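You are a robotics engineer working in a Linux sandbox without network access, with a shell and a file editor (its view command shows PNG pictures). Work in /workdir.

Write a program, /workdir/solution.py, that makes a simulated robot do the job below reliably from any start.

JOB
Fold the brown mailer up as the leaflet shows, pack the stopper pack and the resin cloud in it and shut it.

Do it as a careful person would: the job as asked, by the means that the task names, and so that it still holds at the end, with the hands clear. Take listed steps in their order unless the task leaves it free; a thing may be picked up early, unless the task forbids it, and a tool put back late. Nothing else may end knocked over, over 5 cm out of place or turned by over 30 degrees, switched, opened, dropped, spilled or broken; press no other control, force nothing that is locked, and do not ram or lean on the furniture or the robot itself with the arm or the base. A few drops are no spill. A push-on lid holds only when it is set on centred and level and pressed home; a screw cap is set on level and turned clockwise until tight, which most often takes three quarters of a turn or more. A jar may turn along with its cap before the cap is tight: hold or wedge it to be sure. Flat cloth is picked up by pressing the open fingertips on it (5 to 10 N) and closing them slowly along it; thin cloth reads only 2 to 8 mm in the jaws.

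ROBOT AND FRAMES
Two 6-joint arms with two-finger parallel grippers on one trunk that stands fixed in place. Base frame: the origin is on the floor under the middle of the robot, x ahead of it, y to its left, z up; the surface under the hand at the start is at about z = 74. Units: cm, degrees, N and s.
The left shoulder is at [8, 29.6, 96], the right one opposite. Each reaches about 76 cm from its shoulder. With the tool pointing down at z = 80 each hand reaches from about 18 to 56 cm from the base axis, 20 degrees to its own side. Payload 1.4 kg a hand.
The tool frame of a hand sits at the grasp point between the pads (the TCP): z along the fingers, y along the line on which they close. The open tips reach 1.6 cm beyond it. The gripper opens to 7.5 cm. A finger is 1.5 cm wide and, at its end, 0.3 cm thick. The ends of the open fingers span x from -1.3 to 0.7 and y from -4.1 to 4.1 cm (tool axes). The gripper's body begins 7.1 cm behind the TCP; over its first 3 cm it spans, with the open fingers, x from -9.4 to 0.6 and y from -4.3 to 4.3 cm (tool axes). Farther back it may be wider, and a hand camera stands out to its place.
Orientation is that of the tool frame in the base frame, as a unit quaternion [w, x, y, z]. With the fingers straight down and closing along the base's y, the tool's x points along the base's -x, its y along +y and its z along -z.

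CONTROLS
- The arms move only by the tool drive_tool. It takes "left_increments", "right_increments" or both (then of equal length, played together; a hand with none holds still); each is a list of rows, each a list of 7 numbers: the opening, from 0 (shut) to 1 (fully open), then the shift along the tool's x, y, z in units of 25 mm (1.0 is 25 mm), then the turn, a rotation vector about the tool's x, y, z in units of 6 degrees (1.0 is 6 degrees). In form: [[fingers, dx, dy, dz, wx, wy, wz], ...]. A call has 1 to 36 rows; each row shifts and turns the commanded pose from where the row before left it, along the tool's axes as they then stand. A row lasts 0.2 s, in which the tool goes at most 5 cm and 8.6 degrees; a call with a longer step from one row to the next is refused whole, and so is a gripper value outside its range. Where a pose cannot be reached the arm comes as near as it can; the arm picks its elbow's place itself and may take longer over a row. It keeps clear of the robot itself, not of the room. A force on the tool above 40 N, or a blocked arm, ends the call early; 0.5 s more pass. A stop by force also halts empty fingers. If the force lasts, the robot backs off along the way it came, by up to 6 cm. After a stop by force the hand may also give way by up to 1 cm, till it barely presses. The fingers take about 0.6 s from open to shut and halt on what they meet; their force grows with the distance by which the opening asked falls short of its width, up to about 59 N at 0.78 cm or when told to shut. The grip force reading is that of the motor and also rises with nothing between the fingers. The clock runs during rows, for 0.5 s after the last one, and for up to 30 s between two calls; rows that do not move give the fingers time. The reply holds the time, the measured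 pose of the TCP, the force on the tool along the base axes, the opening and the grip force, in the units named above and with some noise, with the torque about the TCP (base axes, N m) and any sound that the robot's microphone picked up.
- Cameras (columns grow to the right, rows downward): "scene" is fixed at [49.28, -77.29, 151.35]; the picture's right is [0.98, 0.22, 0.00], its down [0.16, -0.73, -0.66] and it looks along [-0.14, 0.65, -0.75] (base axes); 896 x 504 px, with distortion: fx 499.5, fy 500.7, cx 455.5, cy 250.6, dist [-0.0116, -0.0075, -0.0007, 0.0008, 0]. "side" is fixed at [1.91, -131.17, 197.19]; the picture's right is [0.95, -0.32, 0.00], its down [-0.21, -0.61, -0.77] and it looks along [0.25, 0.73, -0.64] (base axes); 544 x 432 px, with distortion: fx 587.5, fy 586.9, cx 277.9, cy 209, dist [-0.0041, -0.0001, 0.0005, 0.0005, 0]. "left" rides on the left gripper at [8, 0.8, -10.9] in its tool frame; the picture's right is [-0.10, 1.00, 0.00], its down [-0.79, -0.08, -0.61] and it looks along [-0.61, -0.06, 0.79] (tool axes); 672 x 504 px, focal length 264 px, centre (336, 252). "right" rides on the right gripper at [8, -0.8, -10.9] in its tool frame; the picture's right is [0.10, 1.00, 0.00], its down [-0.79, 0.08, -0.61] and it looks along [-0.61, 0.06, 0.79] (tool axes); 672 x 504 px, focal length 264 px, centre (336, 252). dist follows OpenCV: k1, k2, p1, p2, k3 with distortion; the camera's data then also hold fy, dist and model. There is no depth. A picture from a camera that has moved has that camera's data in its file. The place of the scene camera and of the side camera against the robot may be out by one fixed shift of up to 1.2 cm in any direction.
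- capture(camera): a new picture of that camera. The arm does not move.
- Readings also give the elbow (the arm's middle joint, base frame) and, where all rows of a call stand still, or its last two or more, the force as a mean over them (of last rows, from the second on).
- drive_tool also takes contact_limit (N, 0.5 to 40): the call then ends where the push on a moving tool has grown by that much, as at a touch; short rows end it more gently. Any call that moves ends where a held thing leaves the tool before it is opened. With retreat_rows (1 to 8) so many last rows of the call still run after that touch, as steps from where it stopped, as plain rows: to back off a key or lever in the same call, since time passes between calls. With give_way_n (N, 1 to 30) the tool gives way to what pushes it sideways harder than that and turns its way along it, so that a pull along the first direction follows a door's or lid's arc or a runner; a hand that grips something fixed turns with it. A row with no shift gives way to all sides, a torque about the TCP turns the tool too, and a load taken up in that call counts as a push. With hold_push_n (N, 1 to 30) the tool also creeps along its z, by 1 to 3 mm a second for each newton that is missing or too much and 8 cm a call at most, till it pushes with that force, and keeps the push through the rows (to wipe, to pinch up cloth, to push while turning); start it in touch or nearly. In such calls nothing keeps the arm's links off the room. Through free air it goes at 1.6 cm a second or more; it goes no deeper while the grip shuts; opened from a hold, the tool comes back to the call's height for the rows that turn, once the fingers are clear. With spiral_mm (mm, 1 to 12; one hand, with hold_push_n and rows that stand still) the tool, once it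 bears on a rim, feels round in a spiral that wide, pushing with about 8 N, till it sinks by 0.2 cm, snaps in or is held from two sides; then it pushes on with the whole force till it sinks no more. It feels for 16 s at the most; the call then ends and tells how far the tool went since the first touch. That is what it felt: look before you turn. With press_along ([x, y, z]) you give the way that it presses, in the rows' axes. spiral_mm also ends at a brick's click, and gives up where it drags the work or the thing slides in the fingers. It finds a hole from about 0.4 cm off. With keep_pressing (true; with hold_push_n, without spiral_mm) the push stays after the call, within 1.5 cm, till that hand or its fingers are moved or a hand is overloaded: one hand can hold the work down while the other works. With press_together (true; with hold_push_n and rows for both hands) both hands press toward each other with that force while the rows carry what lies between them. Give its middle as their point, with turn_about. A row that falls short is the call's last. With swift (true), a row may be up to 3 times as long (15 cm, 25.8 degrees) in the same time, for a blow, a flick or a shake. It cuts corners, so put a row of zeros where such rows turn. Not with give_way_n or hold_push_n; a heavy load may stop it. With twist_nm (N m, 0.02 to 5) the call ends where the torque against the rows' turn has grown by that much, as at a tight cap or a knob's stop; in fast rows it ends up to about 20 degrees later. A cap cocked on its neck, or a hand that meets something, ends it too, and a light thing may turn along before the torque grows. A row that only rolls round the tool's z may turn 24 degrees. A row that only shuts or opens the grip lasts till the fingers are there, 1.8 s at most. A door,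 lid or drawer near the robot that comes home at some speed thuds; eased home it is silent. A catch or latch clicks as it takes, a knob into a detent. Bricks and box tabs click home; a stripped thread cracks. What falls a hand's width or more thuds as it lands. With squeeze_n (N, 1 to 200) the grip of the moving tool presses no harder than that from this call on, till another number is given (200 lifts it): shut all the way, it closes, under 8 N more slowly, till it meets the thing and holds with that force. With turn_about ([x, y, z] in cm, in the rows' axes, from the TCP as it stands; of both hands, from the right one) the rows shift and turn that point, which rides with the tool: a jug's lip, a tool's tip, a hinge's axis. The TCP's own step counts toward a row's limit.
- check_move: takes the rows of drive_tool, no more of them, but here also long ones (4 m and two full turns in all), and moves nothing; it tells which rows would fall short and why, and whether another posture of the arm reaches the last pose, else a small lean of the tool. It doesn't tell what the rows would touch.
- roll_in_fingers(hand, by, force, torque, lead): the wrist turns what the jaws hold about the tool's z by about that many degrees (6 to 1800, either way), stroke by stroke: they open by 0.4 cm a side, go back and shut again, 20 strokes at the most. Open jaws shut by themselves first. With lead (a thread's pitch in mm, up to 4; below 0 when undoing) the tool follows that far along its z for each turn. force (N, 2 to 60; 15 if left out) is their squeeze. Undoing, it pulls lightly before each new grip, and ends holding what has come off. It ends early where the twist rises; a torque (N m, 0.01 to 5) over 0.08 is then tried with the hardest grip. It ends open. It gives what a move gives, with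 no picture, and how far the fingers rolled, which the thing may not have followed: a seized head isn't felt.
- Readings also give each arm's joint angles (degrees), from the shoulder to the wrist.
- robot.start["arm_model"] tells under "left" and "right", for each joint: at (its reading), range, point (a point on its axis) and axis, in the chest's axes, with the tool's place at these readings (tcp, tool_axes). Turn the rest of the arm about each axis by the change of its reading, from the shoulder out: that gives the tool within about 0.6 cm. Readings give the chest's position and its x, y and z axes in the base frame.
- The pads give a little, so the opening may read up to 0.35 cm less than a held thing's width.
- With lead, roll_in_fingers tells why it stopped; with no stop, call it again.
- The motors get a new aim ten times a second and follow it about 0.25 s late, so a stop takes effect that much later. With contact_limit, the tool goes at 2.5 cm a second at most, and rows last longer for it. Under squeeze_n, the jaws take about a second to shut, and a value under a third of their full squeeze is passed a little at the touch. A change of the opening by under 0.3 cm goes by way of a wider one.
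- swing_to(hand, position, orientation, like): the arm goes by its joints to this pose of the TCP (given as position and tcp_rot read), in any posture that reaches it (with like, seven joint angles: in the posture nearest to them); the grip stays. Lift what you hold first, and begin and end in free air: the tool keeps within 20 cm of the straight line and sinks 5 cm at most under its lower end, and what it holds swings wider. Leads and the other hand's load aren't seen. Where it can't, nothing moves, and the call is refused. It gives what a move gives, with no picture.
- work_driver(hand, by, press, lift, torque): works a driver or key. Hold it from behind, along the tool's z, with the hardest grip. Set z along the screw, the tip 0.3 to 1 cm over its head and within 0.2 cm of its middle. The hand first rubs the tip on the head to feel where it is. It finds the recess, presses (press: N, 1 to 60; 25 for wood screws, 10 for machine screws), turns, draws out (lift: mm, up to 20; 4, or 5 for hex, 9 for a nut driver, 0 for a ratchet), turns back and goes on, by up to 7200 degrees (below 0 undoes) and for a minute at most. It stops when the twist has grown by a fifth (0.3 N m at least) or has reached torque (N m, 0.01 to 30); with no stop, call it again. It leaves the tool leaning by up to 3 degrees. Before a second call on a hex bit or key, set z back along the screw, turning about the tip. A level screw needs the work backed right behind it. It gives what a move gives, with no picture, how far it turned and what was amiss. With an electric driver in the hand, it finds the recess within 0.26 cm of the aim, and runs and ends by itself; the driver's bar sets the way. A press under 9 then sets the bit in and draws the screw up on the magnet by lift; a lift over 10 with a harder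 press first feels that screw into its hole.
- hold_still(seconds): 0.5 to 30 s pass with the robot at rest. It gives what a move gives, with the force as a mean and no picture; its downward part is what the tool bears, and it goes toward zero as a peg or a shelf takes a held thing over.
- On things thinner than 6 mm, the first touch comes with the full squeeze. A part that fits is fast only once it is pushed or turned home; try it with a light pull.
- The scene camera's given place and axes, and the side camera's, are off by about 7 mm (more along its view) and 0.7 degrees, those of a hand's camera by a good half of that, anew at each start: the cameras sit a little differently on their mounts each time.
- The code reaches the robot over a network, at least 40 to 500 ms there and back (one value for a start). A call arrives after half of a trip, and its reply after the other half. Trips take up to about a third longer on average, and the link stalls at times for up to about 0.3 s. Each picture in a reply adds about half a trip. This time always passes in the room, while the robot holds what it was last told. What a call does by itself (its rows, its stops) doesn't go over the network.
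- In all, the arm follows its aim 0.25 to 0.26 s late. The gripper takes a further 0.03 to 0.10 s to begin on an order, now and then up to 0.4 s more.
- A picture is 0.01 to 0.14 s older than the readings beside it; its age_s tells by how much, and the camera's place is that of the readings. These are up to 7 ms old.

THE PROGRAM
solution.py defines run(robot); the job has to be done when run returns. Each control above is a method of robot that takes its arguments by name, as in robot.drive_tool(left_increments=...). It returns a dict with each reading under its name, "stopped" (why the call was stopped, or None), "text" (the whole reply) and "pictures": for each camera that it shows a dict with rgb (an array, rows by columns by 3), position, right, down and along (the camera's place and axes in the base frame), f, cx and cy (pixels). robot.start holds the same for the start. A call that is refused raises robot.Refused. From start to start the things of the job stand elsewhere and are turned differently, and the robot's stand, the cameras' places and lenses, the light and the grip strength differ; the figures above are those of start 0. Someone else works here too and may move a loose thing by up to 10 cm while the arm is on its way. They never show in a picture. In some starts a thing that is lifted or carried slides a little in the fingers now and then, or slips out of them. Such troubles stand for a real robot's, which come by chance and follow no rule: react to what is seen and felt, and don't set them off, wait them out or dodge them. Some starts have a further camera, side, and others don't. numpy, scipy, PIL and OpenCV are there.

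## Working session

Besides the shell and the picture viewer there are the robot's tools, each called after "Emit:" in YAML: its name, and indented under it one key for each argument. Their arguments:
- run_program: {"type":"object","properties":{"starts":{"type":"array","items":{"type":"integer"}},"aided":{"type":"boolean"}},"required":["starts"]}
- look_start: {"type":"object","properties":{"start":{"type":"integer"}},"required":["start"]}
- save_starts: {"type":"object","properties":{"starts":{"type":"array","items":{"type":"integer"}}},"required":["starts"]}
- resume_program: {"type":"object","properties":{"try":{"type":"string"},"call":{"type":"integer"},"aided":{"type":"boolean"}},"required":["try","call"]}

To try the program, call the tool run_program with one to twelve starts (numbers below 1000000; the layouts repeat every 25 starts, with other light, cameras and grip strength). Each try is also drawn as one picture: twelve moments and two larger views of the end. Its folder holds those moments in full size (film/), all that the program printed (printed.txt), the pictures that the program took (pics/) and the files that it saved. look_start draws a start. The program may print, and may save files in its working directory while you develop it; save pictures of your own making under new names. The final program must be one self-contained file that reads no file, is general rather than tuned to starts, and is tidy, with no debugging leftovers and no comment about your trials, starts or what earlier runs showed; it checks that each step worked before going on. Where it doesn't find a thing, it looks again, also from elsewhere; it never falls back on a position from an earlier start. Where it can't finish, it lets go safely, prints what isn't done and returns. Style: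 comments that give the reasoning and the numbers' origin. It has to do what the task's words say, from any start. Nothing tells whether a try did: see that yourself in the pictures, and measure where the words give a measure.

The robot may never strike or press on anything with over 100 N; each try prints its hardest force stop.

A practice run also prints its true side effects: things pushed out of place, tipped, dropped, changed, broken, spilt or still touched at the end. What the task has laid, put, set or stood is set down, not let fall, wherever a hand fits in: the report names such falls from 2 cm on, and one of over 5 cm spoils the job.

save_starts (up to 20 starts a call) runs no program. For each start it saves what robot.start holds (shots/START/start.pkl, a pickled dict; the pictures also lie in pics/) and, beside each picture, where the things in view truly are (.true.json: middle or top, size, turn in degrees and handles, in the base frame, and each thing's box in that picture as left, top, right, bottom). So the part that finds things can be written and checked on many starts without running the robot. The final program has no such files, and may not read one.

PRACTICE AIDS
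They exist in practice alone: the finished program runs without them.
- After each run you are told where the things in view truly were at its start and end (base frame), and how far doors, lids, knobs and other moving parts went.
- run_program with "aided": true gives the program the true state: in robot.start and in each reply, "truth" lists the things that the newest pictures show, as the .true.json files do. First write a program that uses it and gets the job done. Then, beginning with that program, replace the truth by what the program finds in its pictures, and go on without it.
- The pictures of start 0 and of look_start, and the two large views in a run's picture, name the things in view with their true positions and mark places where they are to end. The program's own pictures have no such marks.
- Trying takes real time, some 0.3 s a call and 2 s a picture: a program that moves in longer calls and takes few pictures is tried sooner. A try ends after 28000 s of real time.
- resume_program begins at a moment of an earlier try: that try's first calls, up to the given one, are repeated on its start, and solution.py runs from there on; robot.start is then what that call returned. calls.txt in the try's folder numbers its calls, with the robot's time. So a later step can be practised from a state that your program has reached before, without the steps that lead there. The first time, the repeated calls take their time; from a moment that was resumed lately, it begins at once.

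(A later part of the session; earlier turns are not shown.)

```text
truly, parts that move: brown mailer right front ear turns from 90 (shut) to 0 (open) degrees: -0 at the start, -11.2 to 162.6 on the way, 89.5 at the end; brown mailer front wall turns from 90 (shut) to 0 (open) degrees: -0 at the start, -0 to 141.9 on the way, 89.1 at the end; brown mailer right outer wall turns from 90 (shut) to 0 (open) degrees: 0 at the start, -0.8 to 90.4 on the way, 89.7 at the end; brown mailer left front ear turns from 90 (shut) to 0 (open) degrees: -0 at the start, -11.2 to 158.2 on the way, 89.5 at the end; brown mailer right wall top turns from 90 (shut) to 0 (open) degrees: -0 at the start, -0 to 89 on the way, 78.4 at the end; brown mailer right inner wall turns from 90 (shut) to 0 (open) degrees: -0 at the start, -0 to 110.2 on the way, 100.9 at the end; brown mailer right back ear turns from 90 (shut) to 0 (open) degrees: -0 at the start, -7.6 to 153.3 on the way, 89.5 at the end; brown mailer left outer wall turns from 90 (shut) to 0 (open) degrees: 0 at the start, -0.1 to 90.5 on the way, 89.6 at the end
```

```bash
cd /workdir; sed -i "s/elif l.startswith(('route','in box')): o.append(l.replace(' ','')\[:24\])/elif l.startswith('route'): o.append('route'+w[2])\n        elif l.startswith('in box'): o.append('in%.0f'%float(w[-1]))/" brief; ./brief 77
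```

```text
0: @survey:35 gc17 @clear:48 S S -0(0) 24(23) lost 82(83) 83(84) @front:132 81(81) @back:154 94(91) 88(90) @earsR:174 92(93) 91(93) @earsL:196 click 91(90) @sideL:220 click 91(90?) @sideR:244 gp18 in0 in29 gc15 in0 in0 gc17 in0 in0 gc9 in0 in26 @pack:311 98(93?) 93(91?) @wings:350 FAILED lid a move ended early: out of reach 66(64) 91(91) @lid:377 @end:378
3: @survey:35 gp20 gc14 @clear:61 S reloc S S S S S 27(26) 84(85) @front:166 81(82) @back:188 88(88) 96(95) @earsR:208 94(96) 97(95) @earsL:230 F:stop 50(51) lost click 81(90) F:stop 81(90) FAILED sideL the crease 'outerL' does not stay folded 82(90) F:stop 82(90) F:stop 81(90) F:stop 81(90) 82(90) @sideL:348 F:stop 91(90?) @sideR:376 gp33 in0 F:reach in0 gp34 in0 in0 gp16 in0 in0 gp15 in0 in0 gp9 in0 route14 in31 gc21 in0 F:reach in0 gc17 in0 in0 gc5 in0 in0 gc0 gc9 gc16 in0 F:reach in0 gc18 in0 F:reach in0 gc18 in0 F:reach in0 FAILED pack the resin cloud could not be put in gc18 in0 F:reach in0 gc17 in0 F:reach in0 gc17 in0 F:reach in0 gc18 in0 F:reach in0 gc18 in0 F:reach in0 gc18 in0 F:reach in0 gc18 in0 F:reach in0 FAILED pack the resin cloud could not be put in
5: @survey:35 gc28 gc28 gc26 @clear:57 S S 21(21) 83(83) @front:113 81(82) @back:135 89(91) 92(94) @earsR:155 90(92) 88(93) @earsL:177 lost lost click 88(90) @sideL:204 click 91(90) @sideR:227 gp41 in0 lost in0 gp40 in0 in0 gp14 in0 in29 gc22 in0 route16 in25 @pack:312 95(92) 94(92?) @wings:351 63(62) 92(91) @lid:374 @end:375
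9: @survey:35 @clear:35 S S reloc S S S 26(25) lost 82(83) @front:127 79(79) @back:149 93(92) 94(94) @earsR:169 91(94) 95(93) @earsL:191 click 90(90) @sideL:216 click 90(90?) @sideR:239 gp19 in0 in29 gc19 in0 in26 @pack:285 F:missed the card -8(-6?) F:missed the card -15(-14?) F:missed the card -7(-6?) F:missed the card -11(-10?) FAILED wings the crease 'wingL' does not stay folded F:missed the card -14(-12?) F:missed the card -6(-4?) 94(91?) lost 91(90?) @wings:374 65(65) 91(91) @lid:400 @end:401
11: @survey:35 gp17 gc15 @clear:61 S 22(22) lost 82(83) @front:118 80(81) @back:140 88(87) 91(94) @earsR:160 91(93) 94(94) @earsL:182 click 91(90) @sideL:205 lost lost click 90(90?) @sideR:229 gp22 in0 route15 in30 gc24 in0 route13 in26 @pack:276 lost 94(91?) 93(90?) @wings:317 66(65) lost 91(91) @lid:344 @end:345
12: @survey:35 gp56 gc30 @clear:61 S S 24(23) lost 82(82) 84(84) @front:130 80(80) @back:152 87(87) 87(90) @earsR:172 89(92) 96(94) @earsL:194 FAILED sideL a move ended early: out of reach click 91(90) @sideL:221 click 91(90?) @sideR:243 gp29 in0 in29 gc44 in0 in26 @pack:289 94(91?) lost 92(90?) @wings:328 60(59) 92(91) @lid:353 @end:354
13: @survey:35 gp23 gc-36 gc25 @clear:67 S S S 23(23) lost 83(84) @front:133 81(81) @back:155 88(88) 96(96) @earsR:175 89(92) 90(95) @earsL:197 lost click 91(90) @sideL:224 click 91(90?) @sideR:247 gp27 in0 in29 gc36 in0 in25 @pack:293 95(90?) 94(92?) @wings:332 65(65) 91(91) @lid:357 @end:358
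14: @survey:35 gp19 gc-5 gc30 @clear:67 S S S 22(21) lost 82(83) @front:133 81(81) @back:155 88(84) 93(94) @earsR:175 97(94) 90(92) @earsL:197 click 91(90) @sideL:222 click 91(90?) @sideR:245 gp16 in0 in31 gc60 in0 route15 in25 @pack:291 96(93?) 94(92?) @wings:330 63(61) 92(91) @lid:354 @end:355
15: @survey:35 @clear:35 S 10(10) 29(29) 82(84) @front:91 82(82) @back:113 91(93) 88(91) @earsR:133 86(89) 90(92) @earsL:155 click 80(90) FAILED sideL the crease 'outerL' does not stay folded 81(90) 80(90) F:stop 80(90) FAILED sideL the crease 'outerL' does not stay folded
16: @survey:35 @clear:35 S S 17(16) lost 82(84) @front:93 F:reach -1(40) -1(39) F:missed the card -0(39) -0(38) F:missed the card -0(37) -0(36) F:missed the card -0(36) FAILED back the crease 'back' does not stay folded 0(36) reloc F:look as expected reloc 0(36) reloc F:look as expected reloc 0(36) reloc F:look as expected reloc -2(36) reloc F:look as expected reloc 1(36) FAILED back the crease 'back' does not stay folded
17: @survey:35 gc15 @clear:48 S 12(12) 29(28) lost 83(84) @front:106 80(81) @back:128 90(93) 94(95) @earsR:148 92(96) 91(92) @earsL:170 click 91(90) @sideL:193 click 91(90?) @sideR:216 gp14 in0 route12 in28 gc24 in0 route12 in25 @pack:262 94(91?) 93(91?) @wings:300 64(62) 92(91) @lid:324 @end:325
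18: @survey:35 gp59 @clear:48 S S reloc S 20(20) lost 82(83) 83(85) @front:130 F:missed the card -0(-0) F:missed the card -0(-0) F:missed the card -0(-0) F:missed the card -0(-0) FAILED back the crease 'back' does not stay folded 82(82) @back:199 89(89) 92(95) @earsR:219 96(94) 94(92) @earsL:241 91(90) @sideL:267 click 89(90?) @sideR:291 gp30 in0 in29 gc13 in0 in26 @pack:337 click 95(91?) 93(91?) @wings:375 67(66) 92(91) @lid:400 @end:401
```

```bash
cd /workdir; grep -E "STATE.*outerL" runs/077_start15/log.txt | cut -c1-200 | head -3; grep -E "STATE.*outerL" runs/077_start3/log.txt | cut -c1-200 | head -3; a=$(grep -E "STATE.*outerL" runs/077_start15/log.txt | head -1 | cut -d' ' -f1); b=$(grep -E "STATE.*outerL" runs/077_start17/log.txt | head -1 | cut -d' ' -f1); ./mont v/a.jpg 2 672 runs/077_start15/f${a}_left.jpg runs/077_start17/f${b}_left.jpg
```

```text
180 STATE 45.2 9.0 -85 err -0.5 0.1 0 outerL:80~1(90) topL:87~4(79) innerL:101~4(100?) m 182/203
191 STATE 45.2 9.0 -85 err -0.5 0.0 -0 outerL:80~1(90) topL:85~4(81) innerL:100~4(98?) m 190/199
202 STATE 45.3 9.0 -86 err -0.6 0.0 0 outerL:80~1(90) topL:85~4(83) innerL:100~4(96?) m 188/200
256 STATE 41.1 16.5 -79 err -0.1 -0.6 1 tilt 1 front_earL:97~2(89) outerL:50~1(51) topL:38~4(53) innerL:69~4(55) m 155/161
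265 STATE 41.0 16.6 -79 err -0.2 -0.7 1 front_earL:97~2(89) outerL:81~1(90) topL:85~4(81) innerL:100~4(98?) m 178/193
277 STATE 40.8 16.9 -79 err -0.2 -0.8 1 front_earL:97~2(90) outerL:81~1(90) topL:88~4(85) innerL:101~4(94?) m 178/198
```

View /workdir/v/a.jpg

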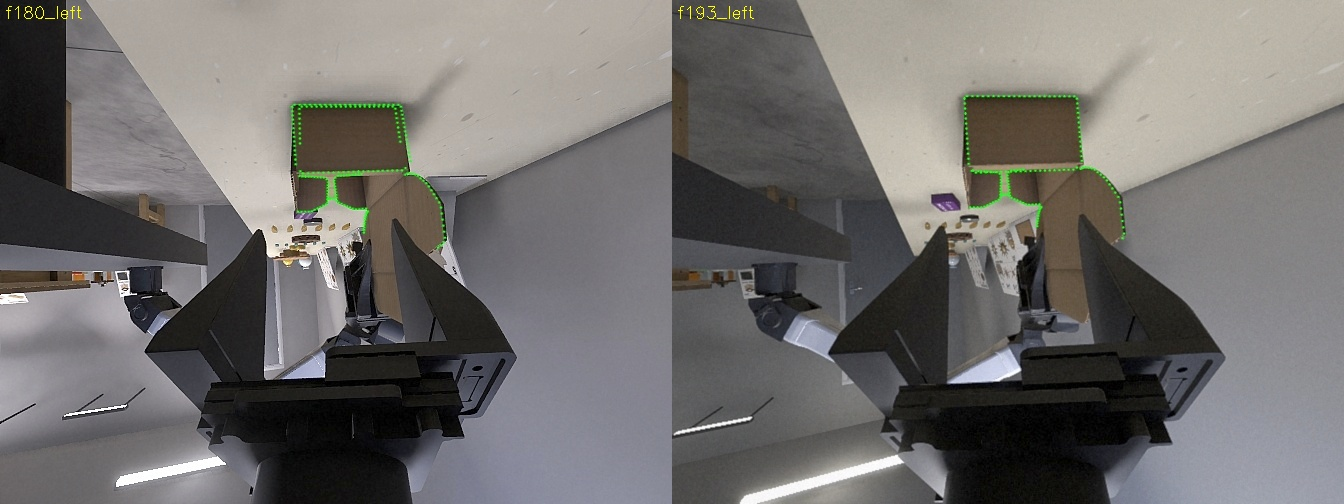

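```bash
cd /workdir && wc -l src/*.py && cat src/k_fold.py src/l_run.py
```

```text
   184 src/a_base.py
    37 src/b_cam.py
   151 src/c_model.py
   233 src/d_fit.py
   109 src/e_state.py
   156 src/f_rig.py
   119 src/g_find.py
   241 src/h_paths.py
   291 src/i_bench.py
   194 src/j_items.py
   341 src/k_fold.py
    84 src/l_run.py
  2140 total


HOLDS = {front_grip: ("front", 4), front_bend: ("front", 4), lid_grip: ("back", 8)}  # the wall, the way in (cm)
# How a side may stand (outer wall, top, inner wall): latched, sprung back, or only partly raised.
SIDE_STATES = [(90, 80, 100), (50, 35, 65), (50, 20, 30), (48, 0, 0), (36, 0, 0), (24, 0, 0), (12, 0, 0), (0, 0, 0)]
# How the lid and its tuck flap may stand: shut, ajar with the flap inside, or sprung open.
LID_STATES = [(90, 95), (80, 102), (70, 106)] + [(lid, 62) for lid in range(0, 71, 10)]


class Folder:
    """The folds. A crease keeps about six tenths of what it is bent, more if held, so each is overbent."""

    def __init__(self, bench):
        self.bench, self.rig, self.est = bench, bench.rig, bench.est
        self.holder = None  # the hand that holds the box by a wall
        self.grip_at = None  # its waypoint for each angle of that wall
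        self.pin = None  # the hand that pins a flat side to the table
        self.finished = set()

    def go(self, hand, stops, step=1.5, turn=7, **options):
        self.rig.move({hand: [(s.pose(hand, self.est.box()), s.gap) for s in stops]}, step, turn, **options)
        trace_stop(self, hand, stops[-1])  # DEBUG

    def come(self, hand, stop):
        self.bench.travel(hand, stop.pose(hand, self.est.box()), stop.gap)
        trace_stop(self, hand, stop)  # DEBUG

    def clamp(self, hand):
        self.rig.move({hand: (None, 0)}, squeeze_n=200)
        if not self.has_card(hand):
            raise Failed("the jaws missed the card")

    def has_card(self, hand):
        return 0.08 < self.rig.opening(hand) < 0.8

    def furthest(self, hand, stop_at, angles):
        """The largest of the angles whose waypoint the arm reaches. A joint's stop may come 4 degrees early."""
        def reached(angle):
            stop, box = stop_at(angle), self.est.box()
            poses = stop.pressing(0).pose(hand, box), self.est.read_pose(hand, stop.pose(hand, box))
            return all(joints_for(hand, T)[1] > 4 and self_clearance({hand: T}) > 0.3 for T in poses)

        return max(filter(reached, angles), default=angles[0])

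    def fold(self, hand, lookout, likely, least, act, tries=4):
        """Work on a crease, the first of those whose likely angles are given, until it is seen to stay folded."""
        crease = next(iter(likely))
        if (crease, least) in self.finished:
            return
        for attempt in range(tries):
            log("== fold", crease, attempt)  # DEBUG
            try:
                act()
            except Failed as why:
                log("   failed:", why)  # DEBUG
                self.recover(hand)
            self.come(hand, lookout)
            if self.bench.inspect(hand, 0.8, **likely)[crease] >= least - attempt:
                return self.finished.add((crease, least))
        raise Failed(f"the crease '{crease}' does not stay folded")

    def recover(self, hand):
        """After a mishap the working hand draws back, and a hand that holds the box sets it straight."""
        self.rig.back_off(hand)
        self.let_up()
        if self.holder == OTHER[hand]:
            self.go(self.holder, [self.grip_at()], 1, 4)
        else:
            self.holder = None
            self.bench.park(OTHER[hand])

    def hold_down(self, hand):
        self.come(hand, HOLD_DOWN.pressing(0).shifted(0, 0, 4))
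        self.go(hand, [HOLD_DOWN.pressing(0).shifted(0, 0, 1.2)])
        self.pin = hand
        self.bench.bear_down({hand: HOLD_DOWN.pose(hand, self.est.box())}, HOLD_DOWN.press)

    def let_up(self):
        if self.pin:
            hand, self.pin = self.pin, None
            self.rig.move({hand: [pose(z * UP) @ self.rig.where(hand) for z in (0.5, 6)]}, 1.5)

    def take_hold(self, hand, grip_at):
        """Grip a standing wall, by which the box is then held and moved."""
        if (self.holder, self.grip_at) == (hand, grip_at):
            return
        wall, depth = HOLDS[grip_at]
        approach = grip_at(self.est.angles()[wall]).backed(depth + 1).shifted(2, 0, 0).opened(4)
        self.carry(together(hand, [grip_at(), approach]))
        self.let_go()
        self.bench.park(OTHER[hand])
        for tries_left in (2, 1, 0):
            self.come(hand, approach)
            angle = self.bench.inspect(hand, 0.8)[wall]
            # Gripped a little high, the box is afterwards pressed lightly on the table.
            self.go(hand, [grip_at(angle).shifted(0, 0, 0.4).backed(by).opened(3.5) for by in (depth, 0)], 1)
            try:
                self.clamp(hand)
                return self.stand_up(hand, grip_at, angle)
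            except Failed:
                self.rig.back_off(hand)
                if not tries_left:
                    raise

    def stand_up(self, hand, grip_at, angle):
        self.go(hand, [grip_at(a) for a in np.linspace(angle, 90, 5)], 1)
        self.holder, self.grip_at = hand, grip_at
        self.est.assume(HOLDS[grip_at][0], 90, 2)

    def let_go(self):
        if self.holder:
            hand, self.holder = self.holder, None
            wall, depth = HOLDS[self.grip_at]
            self.rig.move({hand: (None, 4.5)}, settle=1)
            self.go(hand, [self.grip_at(86).opened(4.5).backed(depth + 2)], 1.2)
            self.est.assume(wall, 84, 4)

    def carry(self, work):
        """If a hand holds the box, it moves it to where there is room for some work."""
        goal = self.holder and self.bench.better_spot(work + [{self.holder: self.grip_at()}], 14)
        if goal is not None:
            self.bench.park(OTHER[self.holder])
            B = self.est.box()
            grip = inv(B) @ self.rig.aim(self.holder)
            self.rig.move({self.holder: [between(B, goal, s) @ grip for s in np.linspace(0, 1, 5)]}, 2, 5)
            self.est.assume_box(goal, 0.5, 3)

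    def prise(self, hand):
        """Lift the front wall far enough off the table for a finger to get under it."""
        def act():
            self.bench.slide(prise_work(hand), 7)
            self.bench.park(OTHER[hand])
            path = Prise(max(self.est.angles()["front"], 0))
            self.come(hand, path.down.shifted(0, 0, 6))
            self.bench.inspect(hand, 0.3)
            self.go(hand, [path.down.shifted(0, 0, 1.2 + path.height)], 2.5)
            self.bench.inspect(hand, 0.3)
            self.go(hand, [path.down.shifted(0, 0, 0.8)], 0.6)
            drop = self.bench.bear_down({hand: path.standing(0).pose(hand, self.est.box())}, 17)[hand]
            closing = [path.standing(s).shifted(0, 0, -drop) for s in (0.25, 0.5, 0.75, 1)]
            self.go(hand, [s for s in closing for _ in range(2)], settle=2, squeeze_n=25)
            by = self.furthest(hand, path.rocked, range(30, 56, 2))
            # Lifting the edge takes 4 N; a squeeze of 12 N holds it by friction without buckling the card.
            self.go(hand, [closing[-1].opened(path.rocked(0).gap)], settle=2, squeeze_n=12)
            self.go(hand, [path.rocked(a).shifted(0, 0, -drop) for a in np.linspace(0, by, 8)], 2, 8)
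            self.rig.wait(5)
            rest = 0.56 * (by - 10)
            free = path.at(rest, path.closing).opened(path.gap)._replace(point=path.down.point)
            self.go(hand, [path.rocked(rest).pressing(15), *[free.pressing(15)] * 3,
                           free.shifted(0, 0, 0.35), free.shifted(3, 0, 1.8)], 0.6, 4)

        self.fold(hand, Prise.LOOKOUT, {"front": range(0, 41, 10)}, 16, act, 7)

    def scoop_front(self, hand):
        """Get the low front wall into the jaws and stand it up."""
        self.bench.slide(scoop_work(hand), 2)
        self.hold_down(OTHER[hand])
        self.come(hand, Stop(vec(7, -11, 7), rx(25) @ inward(0, 20), 3))
        angle = self.bench.inspect(hand)["front"]
        under = front_scoop(angle, 3).shifted(0, -0.5, 0)
        self.go(hand, [under.backed(2.8), under], 1)
        self.go(hand, [front_scoop(angle, 1.4), front_scoop(50, 0.4)], 0.5)
        self.clamp(hand)
        self.let_up()
        self.bench.park(OTHER[hand])
        self.stand_up(hand, front_bend, 50)

    def raise_front(self):
        hand = self.bench.best_hand(prise_work, self.est.box())[0]

        def act():
            if self.est.angles()["front"] < 10:
                self.prise(hand)
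            if self.est.angles()["front"] < 50:
                self.scoop_front(hand)
            self.take_hold(hand, front_bend)
            self.carry(front_work(hand))
            most = self.furthest(hand, front_bend, range(120, 141))
            log("most", hand, most)  # DEBUG
            # At 142 degrees the ears bear on the side panels; the wall is pressed against that stop.
            push = [front_push(most, most + s * (148 - most), 12 * s) for s in (0.3, 0.6, 1)]
            self.go(hand, [front_bend(a) for a in np.linspace(90, most, 10)] + push, 1, 5)
            self.rig.wait(HOLD)
            self.go(hand, push[::-1] + [front_bend(a).opened(0.5) for a in np.linspace(most, 90, 6)], 1)
            self.let_go()

        self.fold(hand, WALL_LOOKOUT, {"front": range(0, 85, 12)}, 82, act)

    def take_back(self, hand):
        """Get the back wall's ear into the jaws, and return that wall's angle."""
        angle, other = self.est.angles()["back"], OTHER[hand]
        self.take_hold(other, front_grip)
        self.carry(back_work(hand))
        lowering = [tipping(hand, s) for s in np.linspace(np.interp(angle, (0, 40), (1, 0)), 0, 5)]
        grip = lowering[0][hand] if angle < 45 else back_grip(angle)
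        self.come(hand, grip.opened(6).backed(5.5))
        self.bench.inspect(hand)
        self.go(other, [stops[other] for stops in lowering[::-1]], 1, 3, settle=2)
        self.go(hand, [grip.opened(6).backed(by).shifted(0, 0, -0.2 * by) for by in (4.5, 0)], 0.8)
        self.clamp(hand)
        if angle < 45:
            self.rig.move({h: [stops[h].pose(h, self.est.box()) for stops in lowering] for h in HANDS}, 0.6, 3)
        trace_stop(self, hand, back_grip(45))  # DEBUG
        return max(angle, 45)

    def raise_back(self):
        hand = self.bench.best_hand(back_work, self.est.box())[0]

        def act():
            self.go(hand, [back_grip(a) for a in np.linspace(self.take_back(hand), 90, 6)], 1, 5)
            self.est.assume("back", 90, 5)
            self.let_go()
            self.bench.park(OTHER[hand])
            most = self.furthest(hand, back_grip, range(120, 143))
            log("most", hand, most)  # DEBUG
            self.go(hand, [back_grip(a) for a in np.linspace(90, most, 6)], 1, 5)
            self.rig.wait(HOLD)
            self.go(hand, [back_grip(a, 0.5) for a in np.linspace(most, 84, 6)] + [back_grip(84, 3), back_grip(84, 3).backed(5)], 1)

        self.fold(hand, STAND_OFF, {"back": range(0, 81, 10)}, 76, act)

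    def stand_by(self, hand, grip_at, stops):
        """The other hand holds the box where this one has room, and this one looks at it."""
        self.take_hold(OTHER[hand], grip_at)
        self.carry(together(hand, stops + [STAND_OFF], grip_at()))
        self.come(hand, STAND_OFF)
        self.bench.inspect(hand, 0.8)

    def fold_ear(self, hand, wall):
        crease = wall + "_ear" + LETTER[hand]
        most, least = (160, 83) if wall == "front" else (163, 72)

        def act():
            start = ear_push(wall, self.est.angles()[crease] - 28)
            self.go(hand, [start.shifted(4.5, 0, 2), start], 3)
            self.go(hand, [ear_push(wall, a) for a in np.linspace(self.est.angles()[crease] - 28, most, 13)], 0.7)
            self.rig.wait(4)
            self.go(hand, [ear_push(wall, a) for a in np.linspace(most, 65, 5)] + [ear_push(wall, 65).backed(5)], 1.2)

        self.fold(hand, EAR_LOOKOUT, {crease: range(0, 97, 12)}, least, act)

    def roll_side(self, hand):
        """Raise a side wall, roll it over the ears and press its tab home."""
        rig = self.rig
        names = [part + LETTER[hand] for part in ("outer", "top", "inner")]

        def scoop():
            # The holder tips the box by 7 degrees, so that the fingertips get under the far end.
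            grip = rig.aim(self.holder)
            pivot = self.est.box() @ pose((-8.84 * SIDE[hand], 0, 0))
            self.go(hand, [SIDE_SCOOP[0].shifted(-2, -1, 5), SIDE_SCOOP[0]], 3)
            rig.move({self.holder: pivot @ pose(R=ry(-7 * SIDE[hand])) @ inv(pivot) @ grip}, 1, 3)
            try:
                self.go(hand, SIDE_SCOOP[1:] + [side_stroke(12, 45, 0)], 0.7)
            finally:
                rig.move({self.holder: grip}, 0.5, 3)

        def act():
            outer, top, inner = (self.est.angles()[name] for name in names)
            total = outer + top + inner
            if total < 12:
                scoop()
            elif top + inner < 45:
                gap = np.interp(total, (55, 90), (0, FULL_GAP))
                touch = side_stroke(90, 45, gap)._replace(p=on("innerR", 19.8, -1, -1, outerR=outer, topR=top, innerR=inner))
                self.go(hand, [touch.shifted(5, 0, 5), touch.shifted(5, 0, 0), touch], 2)
            else:
                # A side that has sprung back is gathered in: the outer finger stands it up again.
                wide = Stop(vec(9.2, -1, 3.3), SIDE_ROLL[90].R, FULL_GAP, finger(-1, FULL_GAP))
                self.go(hand, [wide.shifted(7.5, 0, 4), wide.shifted(6, 0, 0)], 2)
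                self.go(hand, [wide], 0.8)
                total = 135
            self.go(hand, [stop for angle, stop in SIDE_ROLL.items() if angle > 1.2 * total], 0.8)
            self.go(hand, [side_pinch(1.6, 0, 1.3)], 0.3)
            self.go(hand, [side_pinch(1.3, -3)], 0.5, settle=4, squeeze_n=22)
            for z in (0.8, 0.3, -0.1):
                if "click" not in rig.reply["text"]:
                    self.go(hand, [side_pinch(z, -5)], 0.3)
            self.go(hand, [side_pinch(1.6), side_pinch(2.2, 0, 3), side_pinch(6, 0, 5), side_pinch(12, 0, FULL_GAP)],
                    squeeze_n=200)

        self.fold(hand, STAND_OFF, dict(zip(names, zip(*SIDE_STATES))), 84, act)
        for name, angle in zip(names, SIDE_STATES[0]):
            self.est.assume(name, angle, 0.5)

    def fold_wing(self, hand):
        """Pinched flat against the lid, a wing comes back to just square."""
        crease = "wing" + LETTER[hand]

        def act():
            angle, back = self.est.angles()[crease], self.est.angles()["back"]
            if angle < 40:
                astride = wing_grip(angle, back)._replace(gap=4.5, point=TIP)
                self.go(hand, [astride.backed(6), astride], 2)
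                self.clamp(hand)
                self.go(hand, [wing_grip(a) for a in np.linspace(angle, 135, 15)], 0.7, 6)
                self.go(hand, [wing_grip(a) for a in (110, 85)] + [wing_grip(85).backed(5)], 1.2)
            self.go(hand, [wing_pinch(15, 0, 4), wing_pinch(15, 3.2, 6)], 3)
            self.go(hand, [wing_pinch(10, 3.2, 6), wing_pinch(7, 2.5, 6), wing_pinch(5, 2.8, 5)], 0.9)
            self.go(hand, [wing_pinch(4.2, 3.8, 3.3), wing_pinch(4.4, 5.0, 0.6)], 0.5, settle=1)
            self.go(hand, [wing_pinch(5, 3, 5), wing_pinch(8, 2.3, 6), wing_pinch(14, 2.3, 6)], 1.2)

        self.fold(hand, LID_LOOKOUT, {crease: range(0, 97, 13)}, 78, act)

    def fold_tuck(self, hand):
        def act():
            angles = self.est.angles()
            tuck, back = angles["tuck"], angles["back"] + 0.65 * angles["lid"]
            astride = tuck_grip(tuck, back)._replace(gap=6, point=TIP)
            self.go(hand, [astride.shifted(8, 0, 5), astride.shifted(0, 0, 4.5), astride], 2)
            self.clamp(hand)
            self.go(hand, [tuck_grip(a, press=9) for a in np.linspace(tuck, 80, 9)], 1, 5)
            # The wrist turns no further; the upper finger pushes on alone, and the lid gives way a little.
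            self.go(hand, [tuck_grip(80 + 42 * s, 89 - 3 * s, min(5 * s, 3), 6) for s in np.linspace(0.1, 1, 6)], 0.5, 5)
            self.rig.wait(3)
            # That has pushed the back wall back; it is drawn upright again before the flap is let go.
            self.go(hand, [tuck_grip(*state) for state in ((105, 86, 3), (85, 87, 1), (75, 88), (75, 88), (68, 93), (62, 92, 1))], 0.7)
            self.go(hand, [tuck_grip(45, 91, 3), tuck_grip(45, 91, 3).backed(6)], 1.2)

        self.fold(hand, LID_LOOKOUT, {"tuck": range(0, 73, 12)}, 44, act)

    def shut(self, hand):
        """Only the tuck flap's spring against the front wall holds the lid, so it is bent no further than needed."""
        def act():
            back, lid, tuck = (self.est.angles()[name] for name in ("back", "lid", "tuck"))
            if lid < 62 or tuck < 80:
                over = lid_fork(lid, tuck, back, 5, 0).shifted(0, 0, 3.5 + lid / 12)
                self.go(hand, [over.shifted(8, 0, 3), over], 2)
                # The rear finger closes in only once it is below the corner.
                self.go(hand, [lid_fork(lid, *state) for state in (
                    (tuck, back, 5, 0), (85, 92, 3, 1), (105, 92, 2, 2), (120, 91, 1, 3), (120, 90))], 0.6, 5)
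                # At 120 degrees the flap's end passes 1.4 cm inside the front wall.
                self.go(hand, [lid_fork(a, 120) for a in np.linspace(lid, 70, 8)], 0.7, 5)
                self.go(hand, [lid_press(78, gap=3), lid_press(80)], 0.7, 5)
            else:
                self.go(hand, [lid_press(lid, press=0).shifted(0, 0, z) for z in (6, 1)], 2)
            self.go(hand, [lid_press(88), lid_press(92, press=7)], 0.7, 5)
            self.rig.wait(HOLD)
            self.go(hand, [lid_press(90, press=0).shifted(0, 0, z) for z in (1, 11)], 1)

        self.fold(hand, STAND_OFF, dict(zip(("lid", "tuck"), zip(*LID_STATES))), 86, act)


class Job:
    """The leaflet's steps."""

    def __init__(self, robot):
        self.bench = Bench(Rig(robot))
        self.folder, self.packer = Folder(self.bench), Packer(self.bench)

    def steps(self):
        # Until one side is latched the walls are free to lean, so the first is rolled while the lid holds the back one.
        return [("finding the mailer and the items", self.bench.survey),
                ("moving the items out of the way", self.packer.clear_away),
                ("the front wall", self.folder.raise_front),
                ("the back wall", self.folder.raise_back),
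                ("the right ears", lambda: self.ears("right")),
                ("the left ears", lambda: self.ears("left")),
                ("the left side wall", lambda: self.side("left", lid_grip)),
                ("the right side wall", lambda: self.side("right", front_grip)),
                ("packing the items", self.pack),
                ("the lid's wings", self.wings),
                ("the tuck flap and the lid", self.lid),
                ("taking the hands away", self.bench.park)]

    def ears(self, hand):
        self.folder.stand_by(hand, front_grip, EAR_WORK)
        self.folder.fold_ear(hand, "back")
        self.folder.fold_ear(hand, "front")

    def side(self, hand, grip_at):
        self.folder.stand_by(hand, grip_at, SIDE_WORK)
        self.folder.roll_side(hand)

    def pack(self):
        self.folder.let_go()
        self.bench.park()
        for name in list(self.bench.items):
            self.packer.pack(name)

    def wings(self):
        for hand in HANDS:
            self.folder.stand_by(hand, front_grip, WING_WORK)
            self.folder.fold_wing(hand)

    def lid(self):
        bench, folder = self.bench, self.folder
        hand = bench.best_hand(lid_work, bench.est.box())[0]
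        folder.carry(lid_work(hand))
        folder.let_go()
        bench.park(OTHER[hand])
        folder.come(hand, LID_LOOKOUT)
        bench.inspect(hand)
        folder.fold_tuck(hand)
        folder.shut(hand)

    def withdraw(self):
        """Let go of everything and take the hands away, as far as that can be done."""
        rig = self.bench.rig
        self.folder.holder = self.folder.pin = None
        if self.bench.table is None:
            return  # nothing has been touched yet
        for hand in HANDS:
            if not self.bench.parked(hand):
                rig.back_off(hand)
        for hand in HANDS:
            with suppress(Failed):
                self.bench.park(hand)


def run(robot):
    job = Job(robot)
    steps, failures = job.steps(), 0
    while steps:
        name, step = steps[0]
        try:
            step()
            steps, failures = steps[1:], 0
        except Failed as why:
            job.withdraw()
            failures += 1
            if failures == 3:
                print(f"Gave up at {name}: {why}. Not done: {', '.join(name for name, _ in steps)}.")
                return
    print("The mailer is folded, packed and shut.")
```

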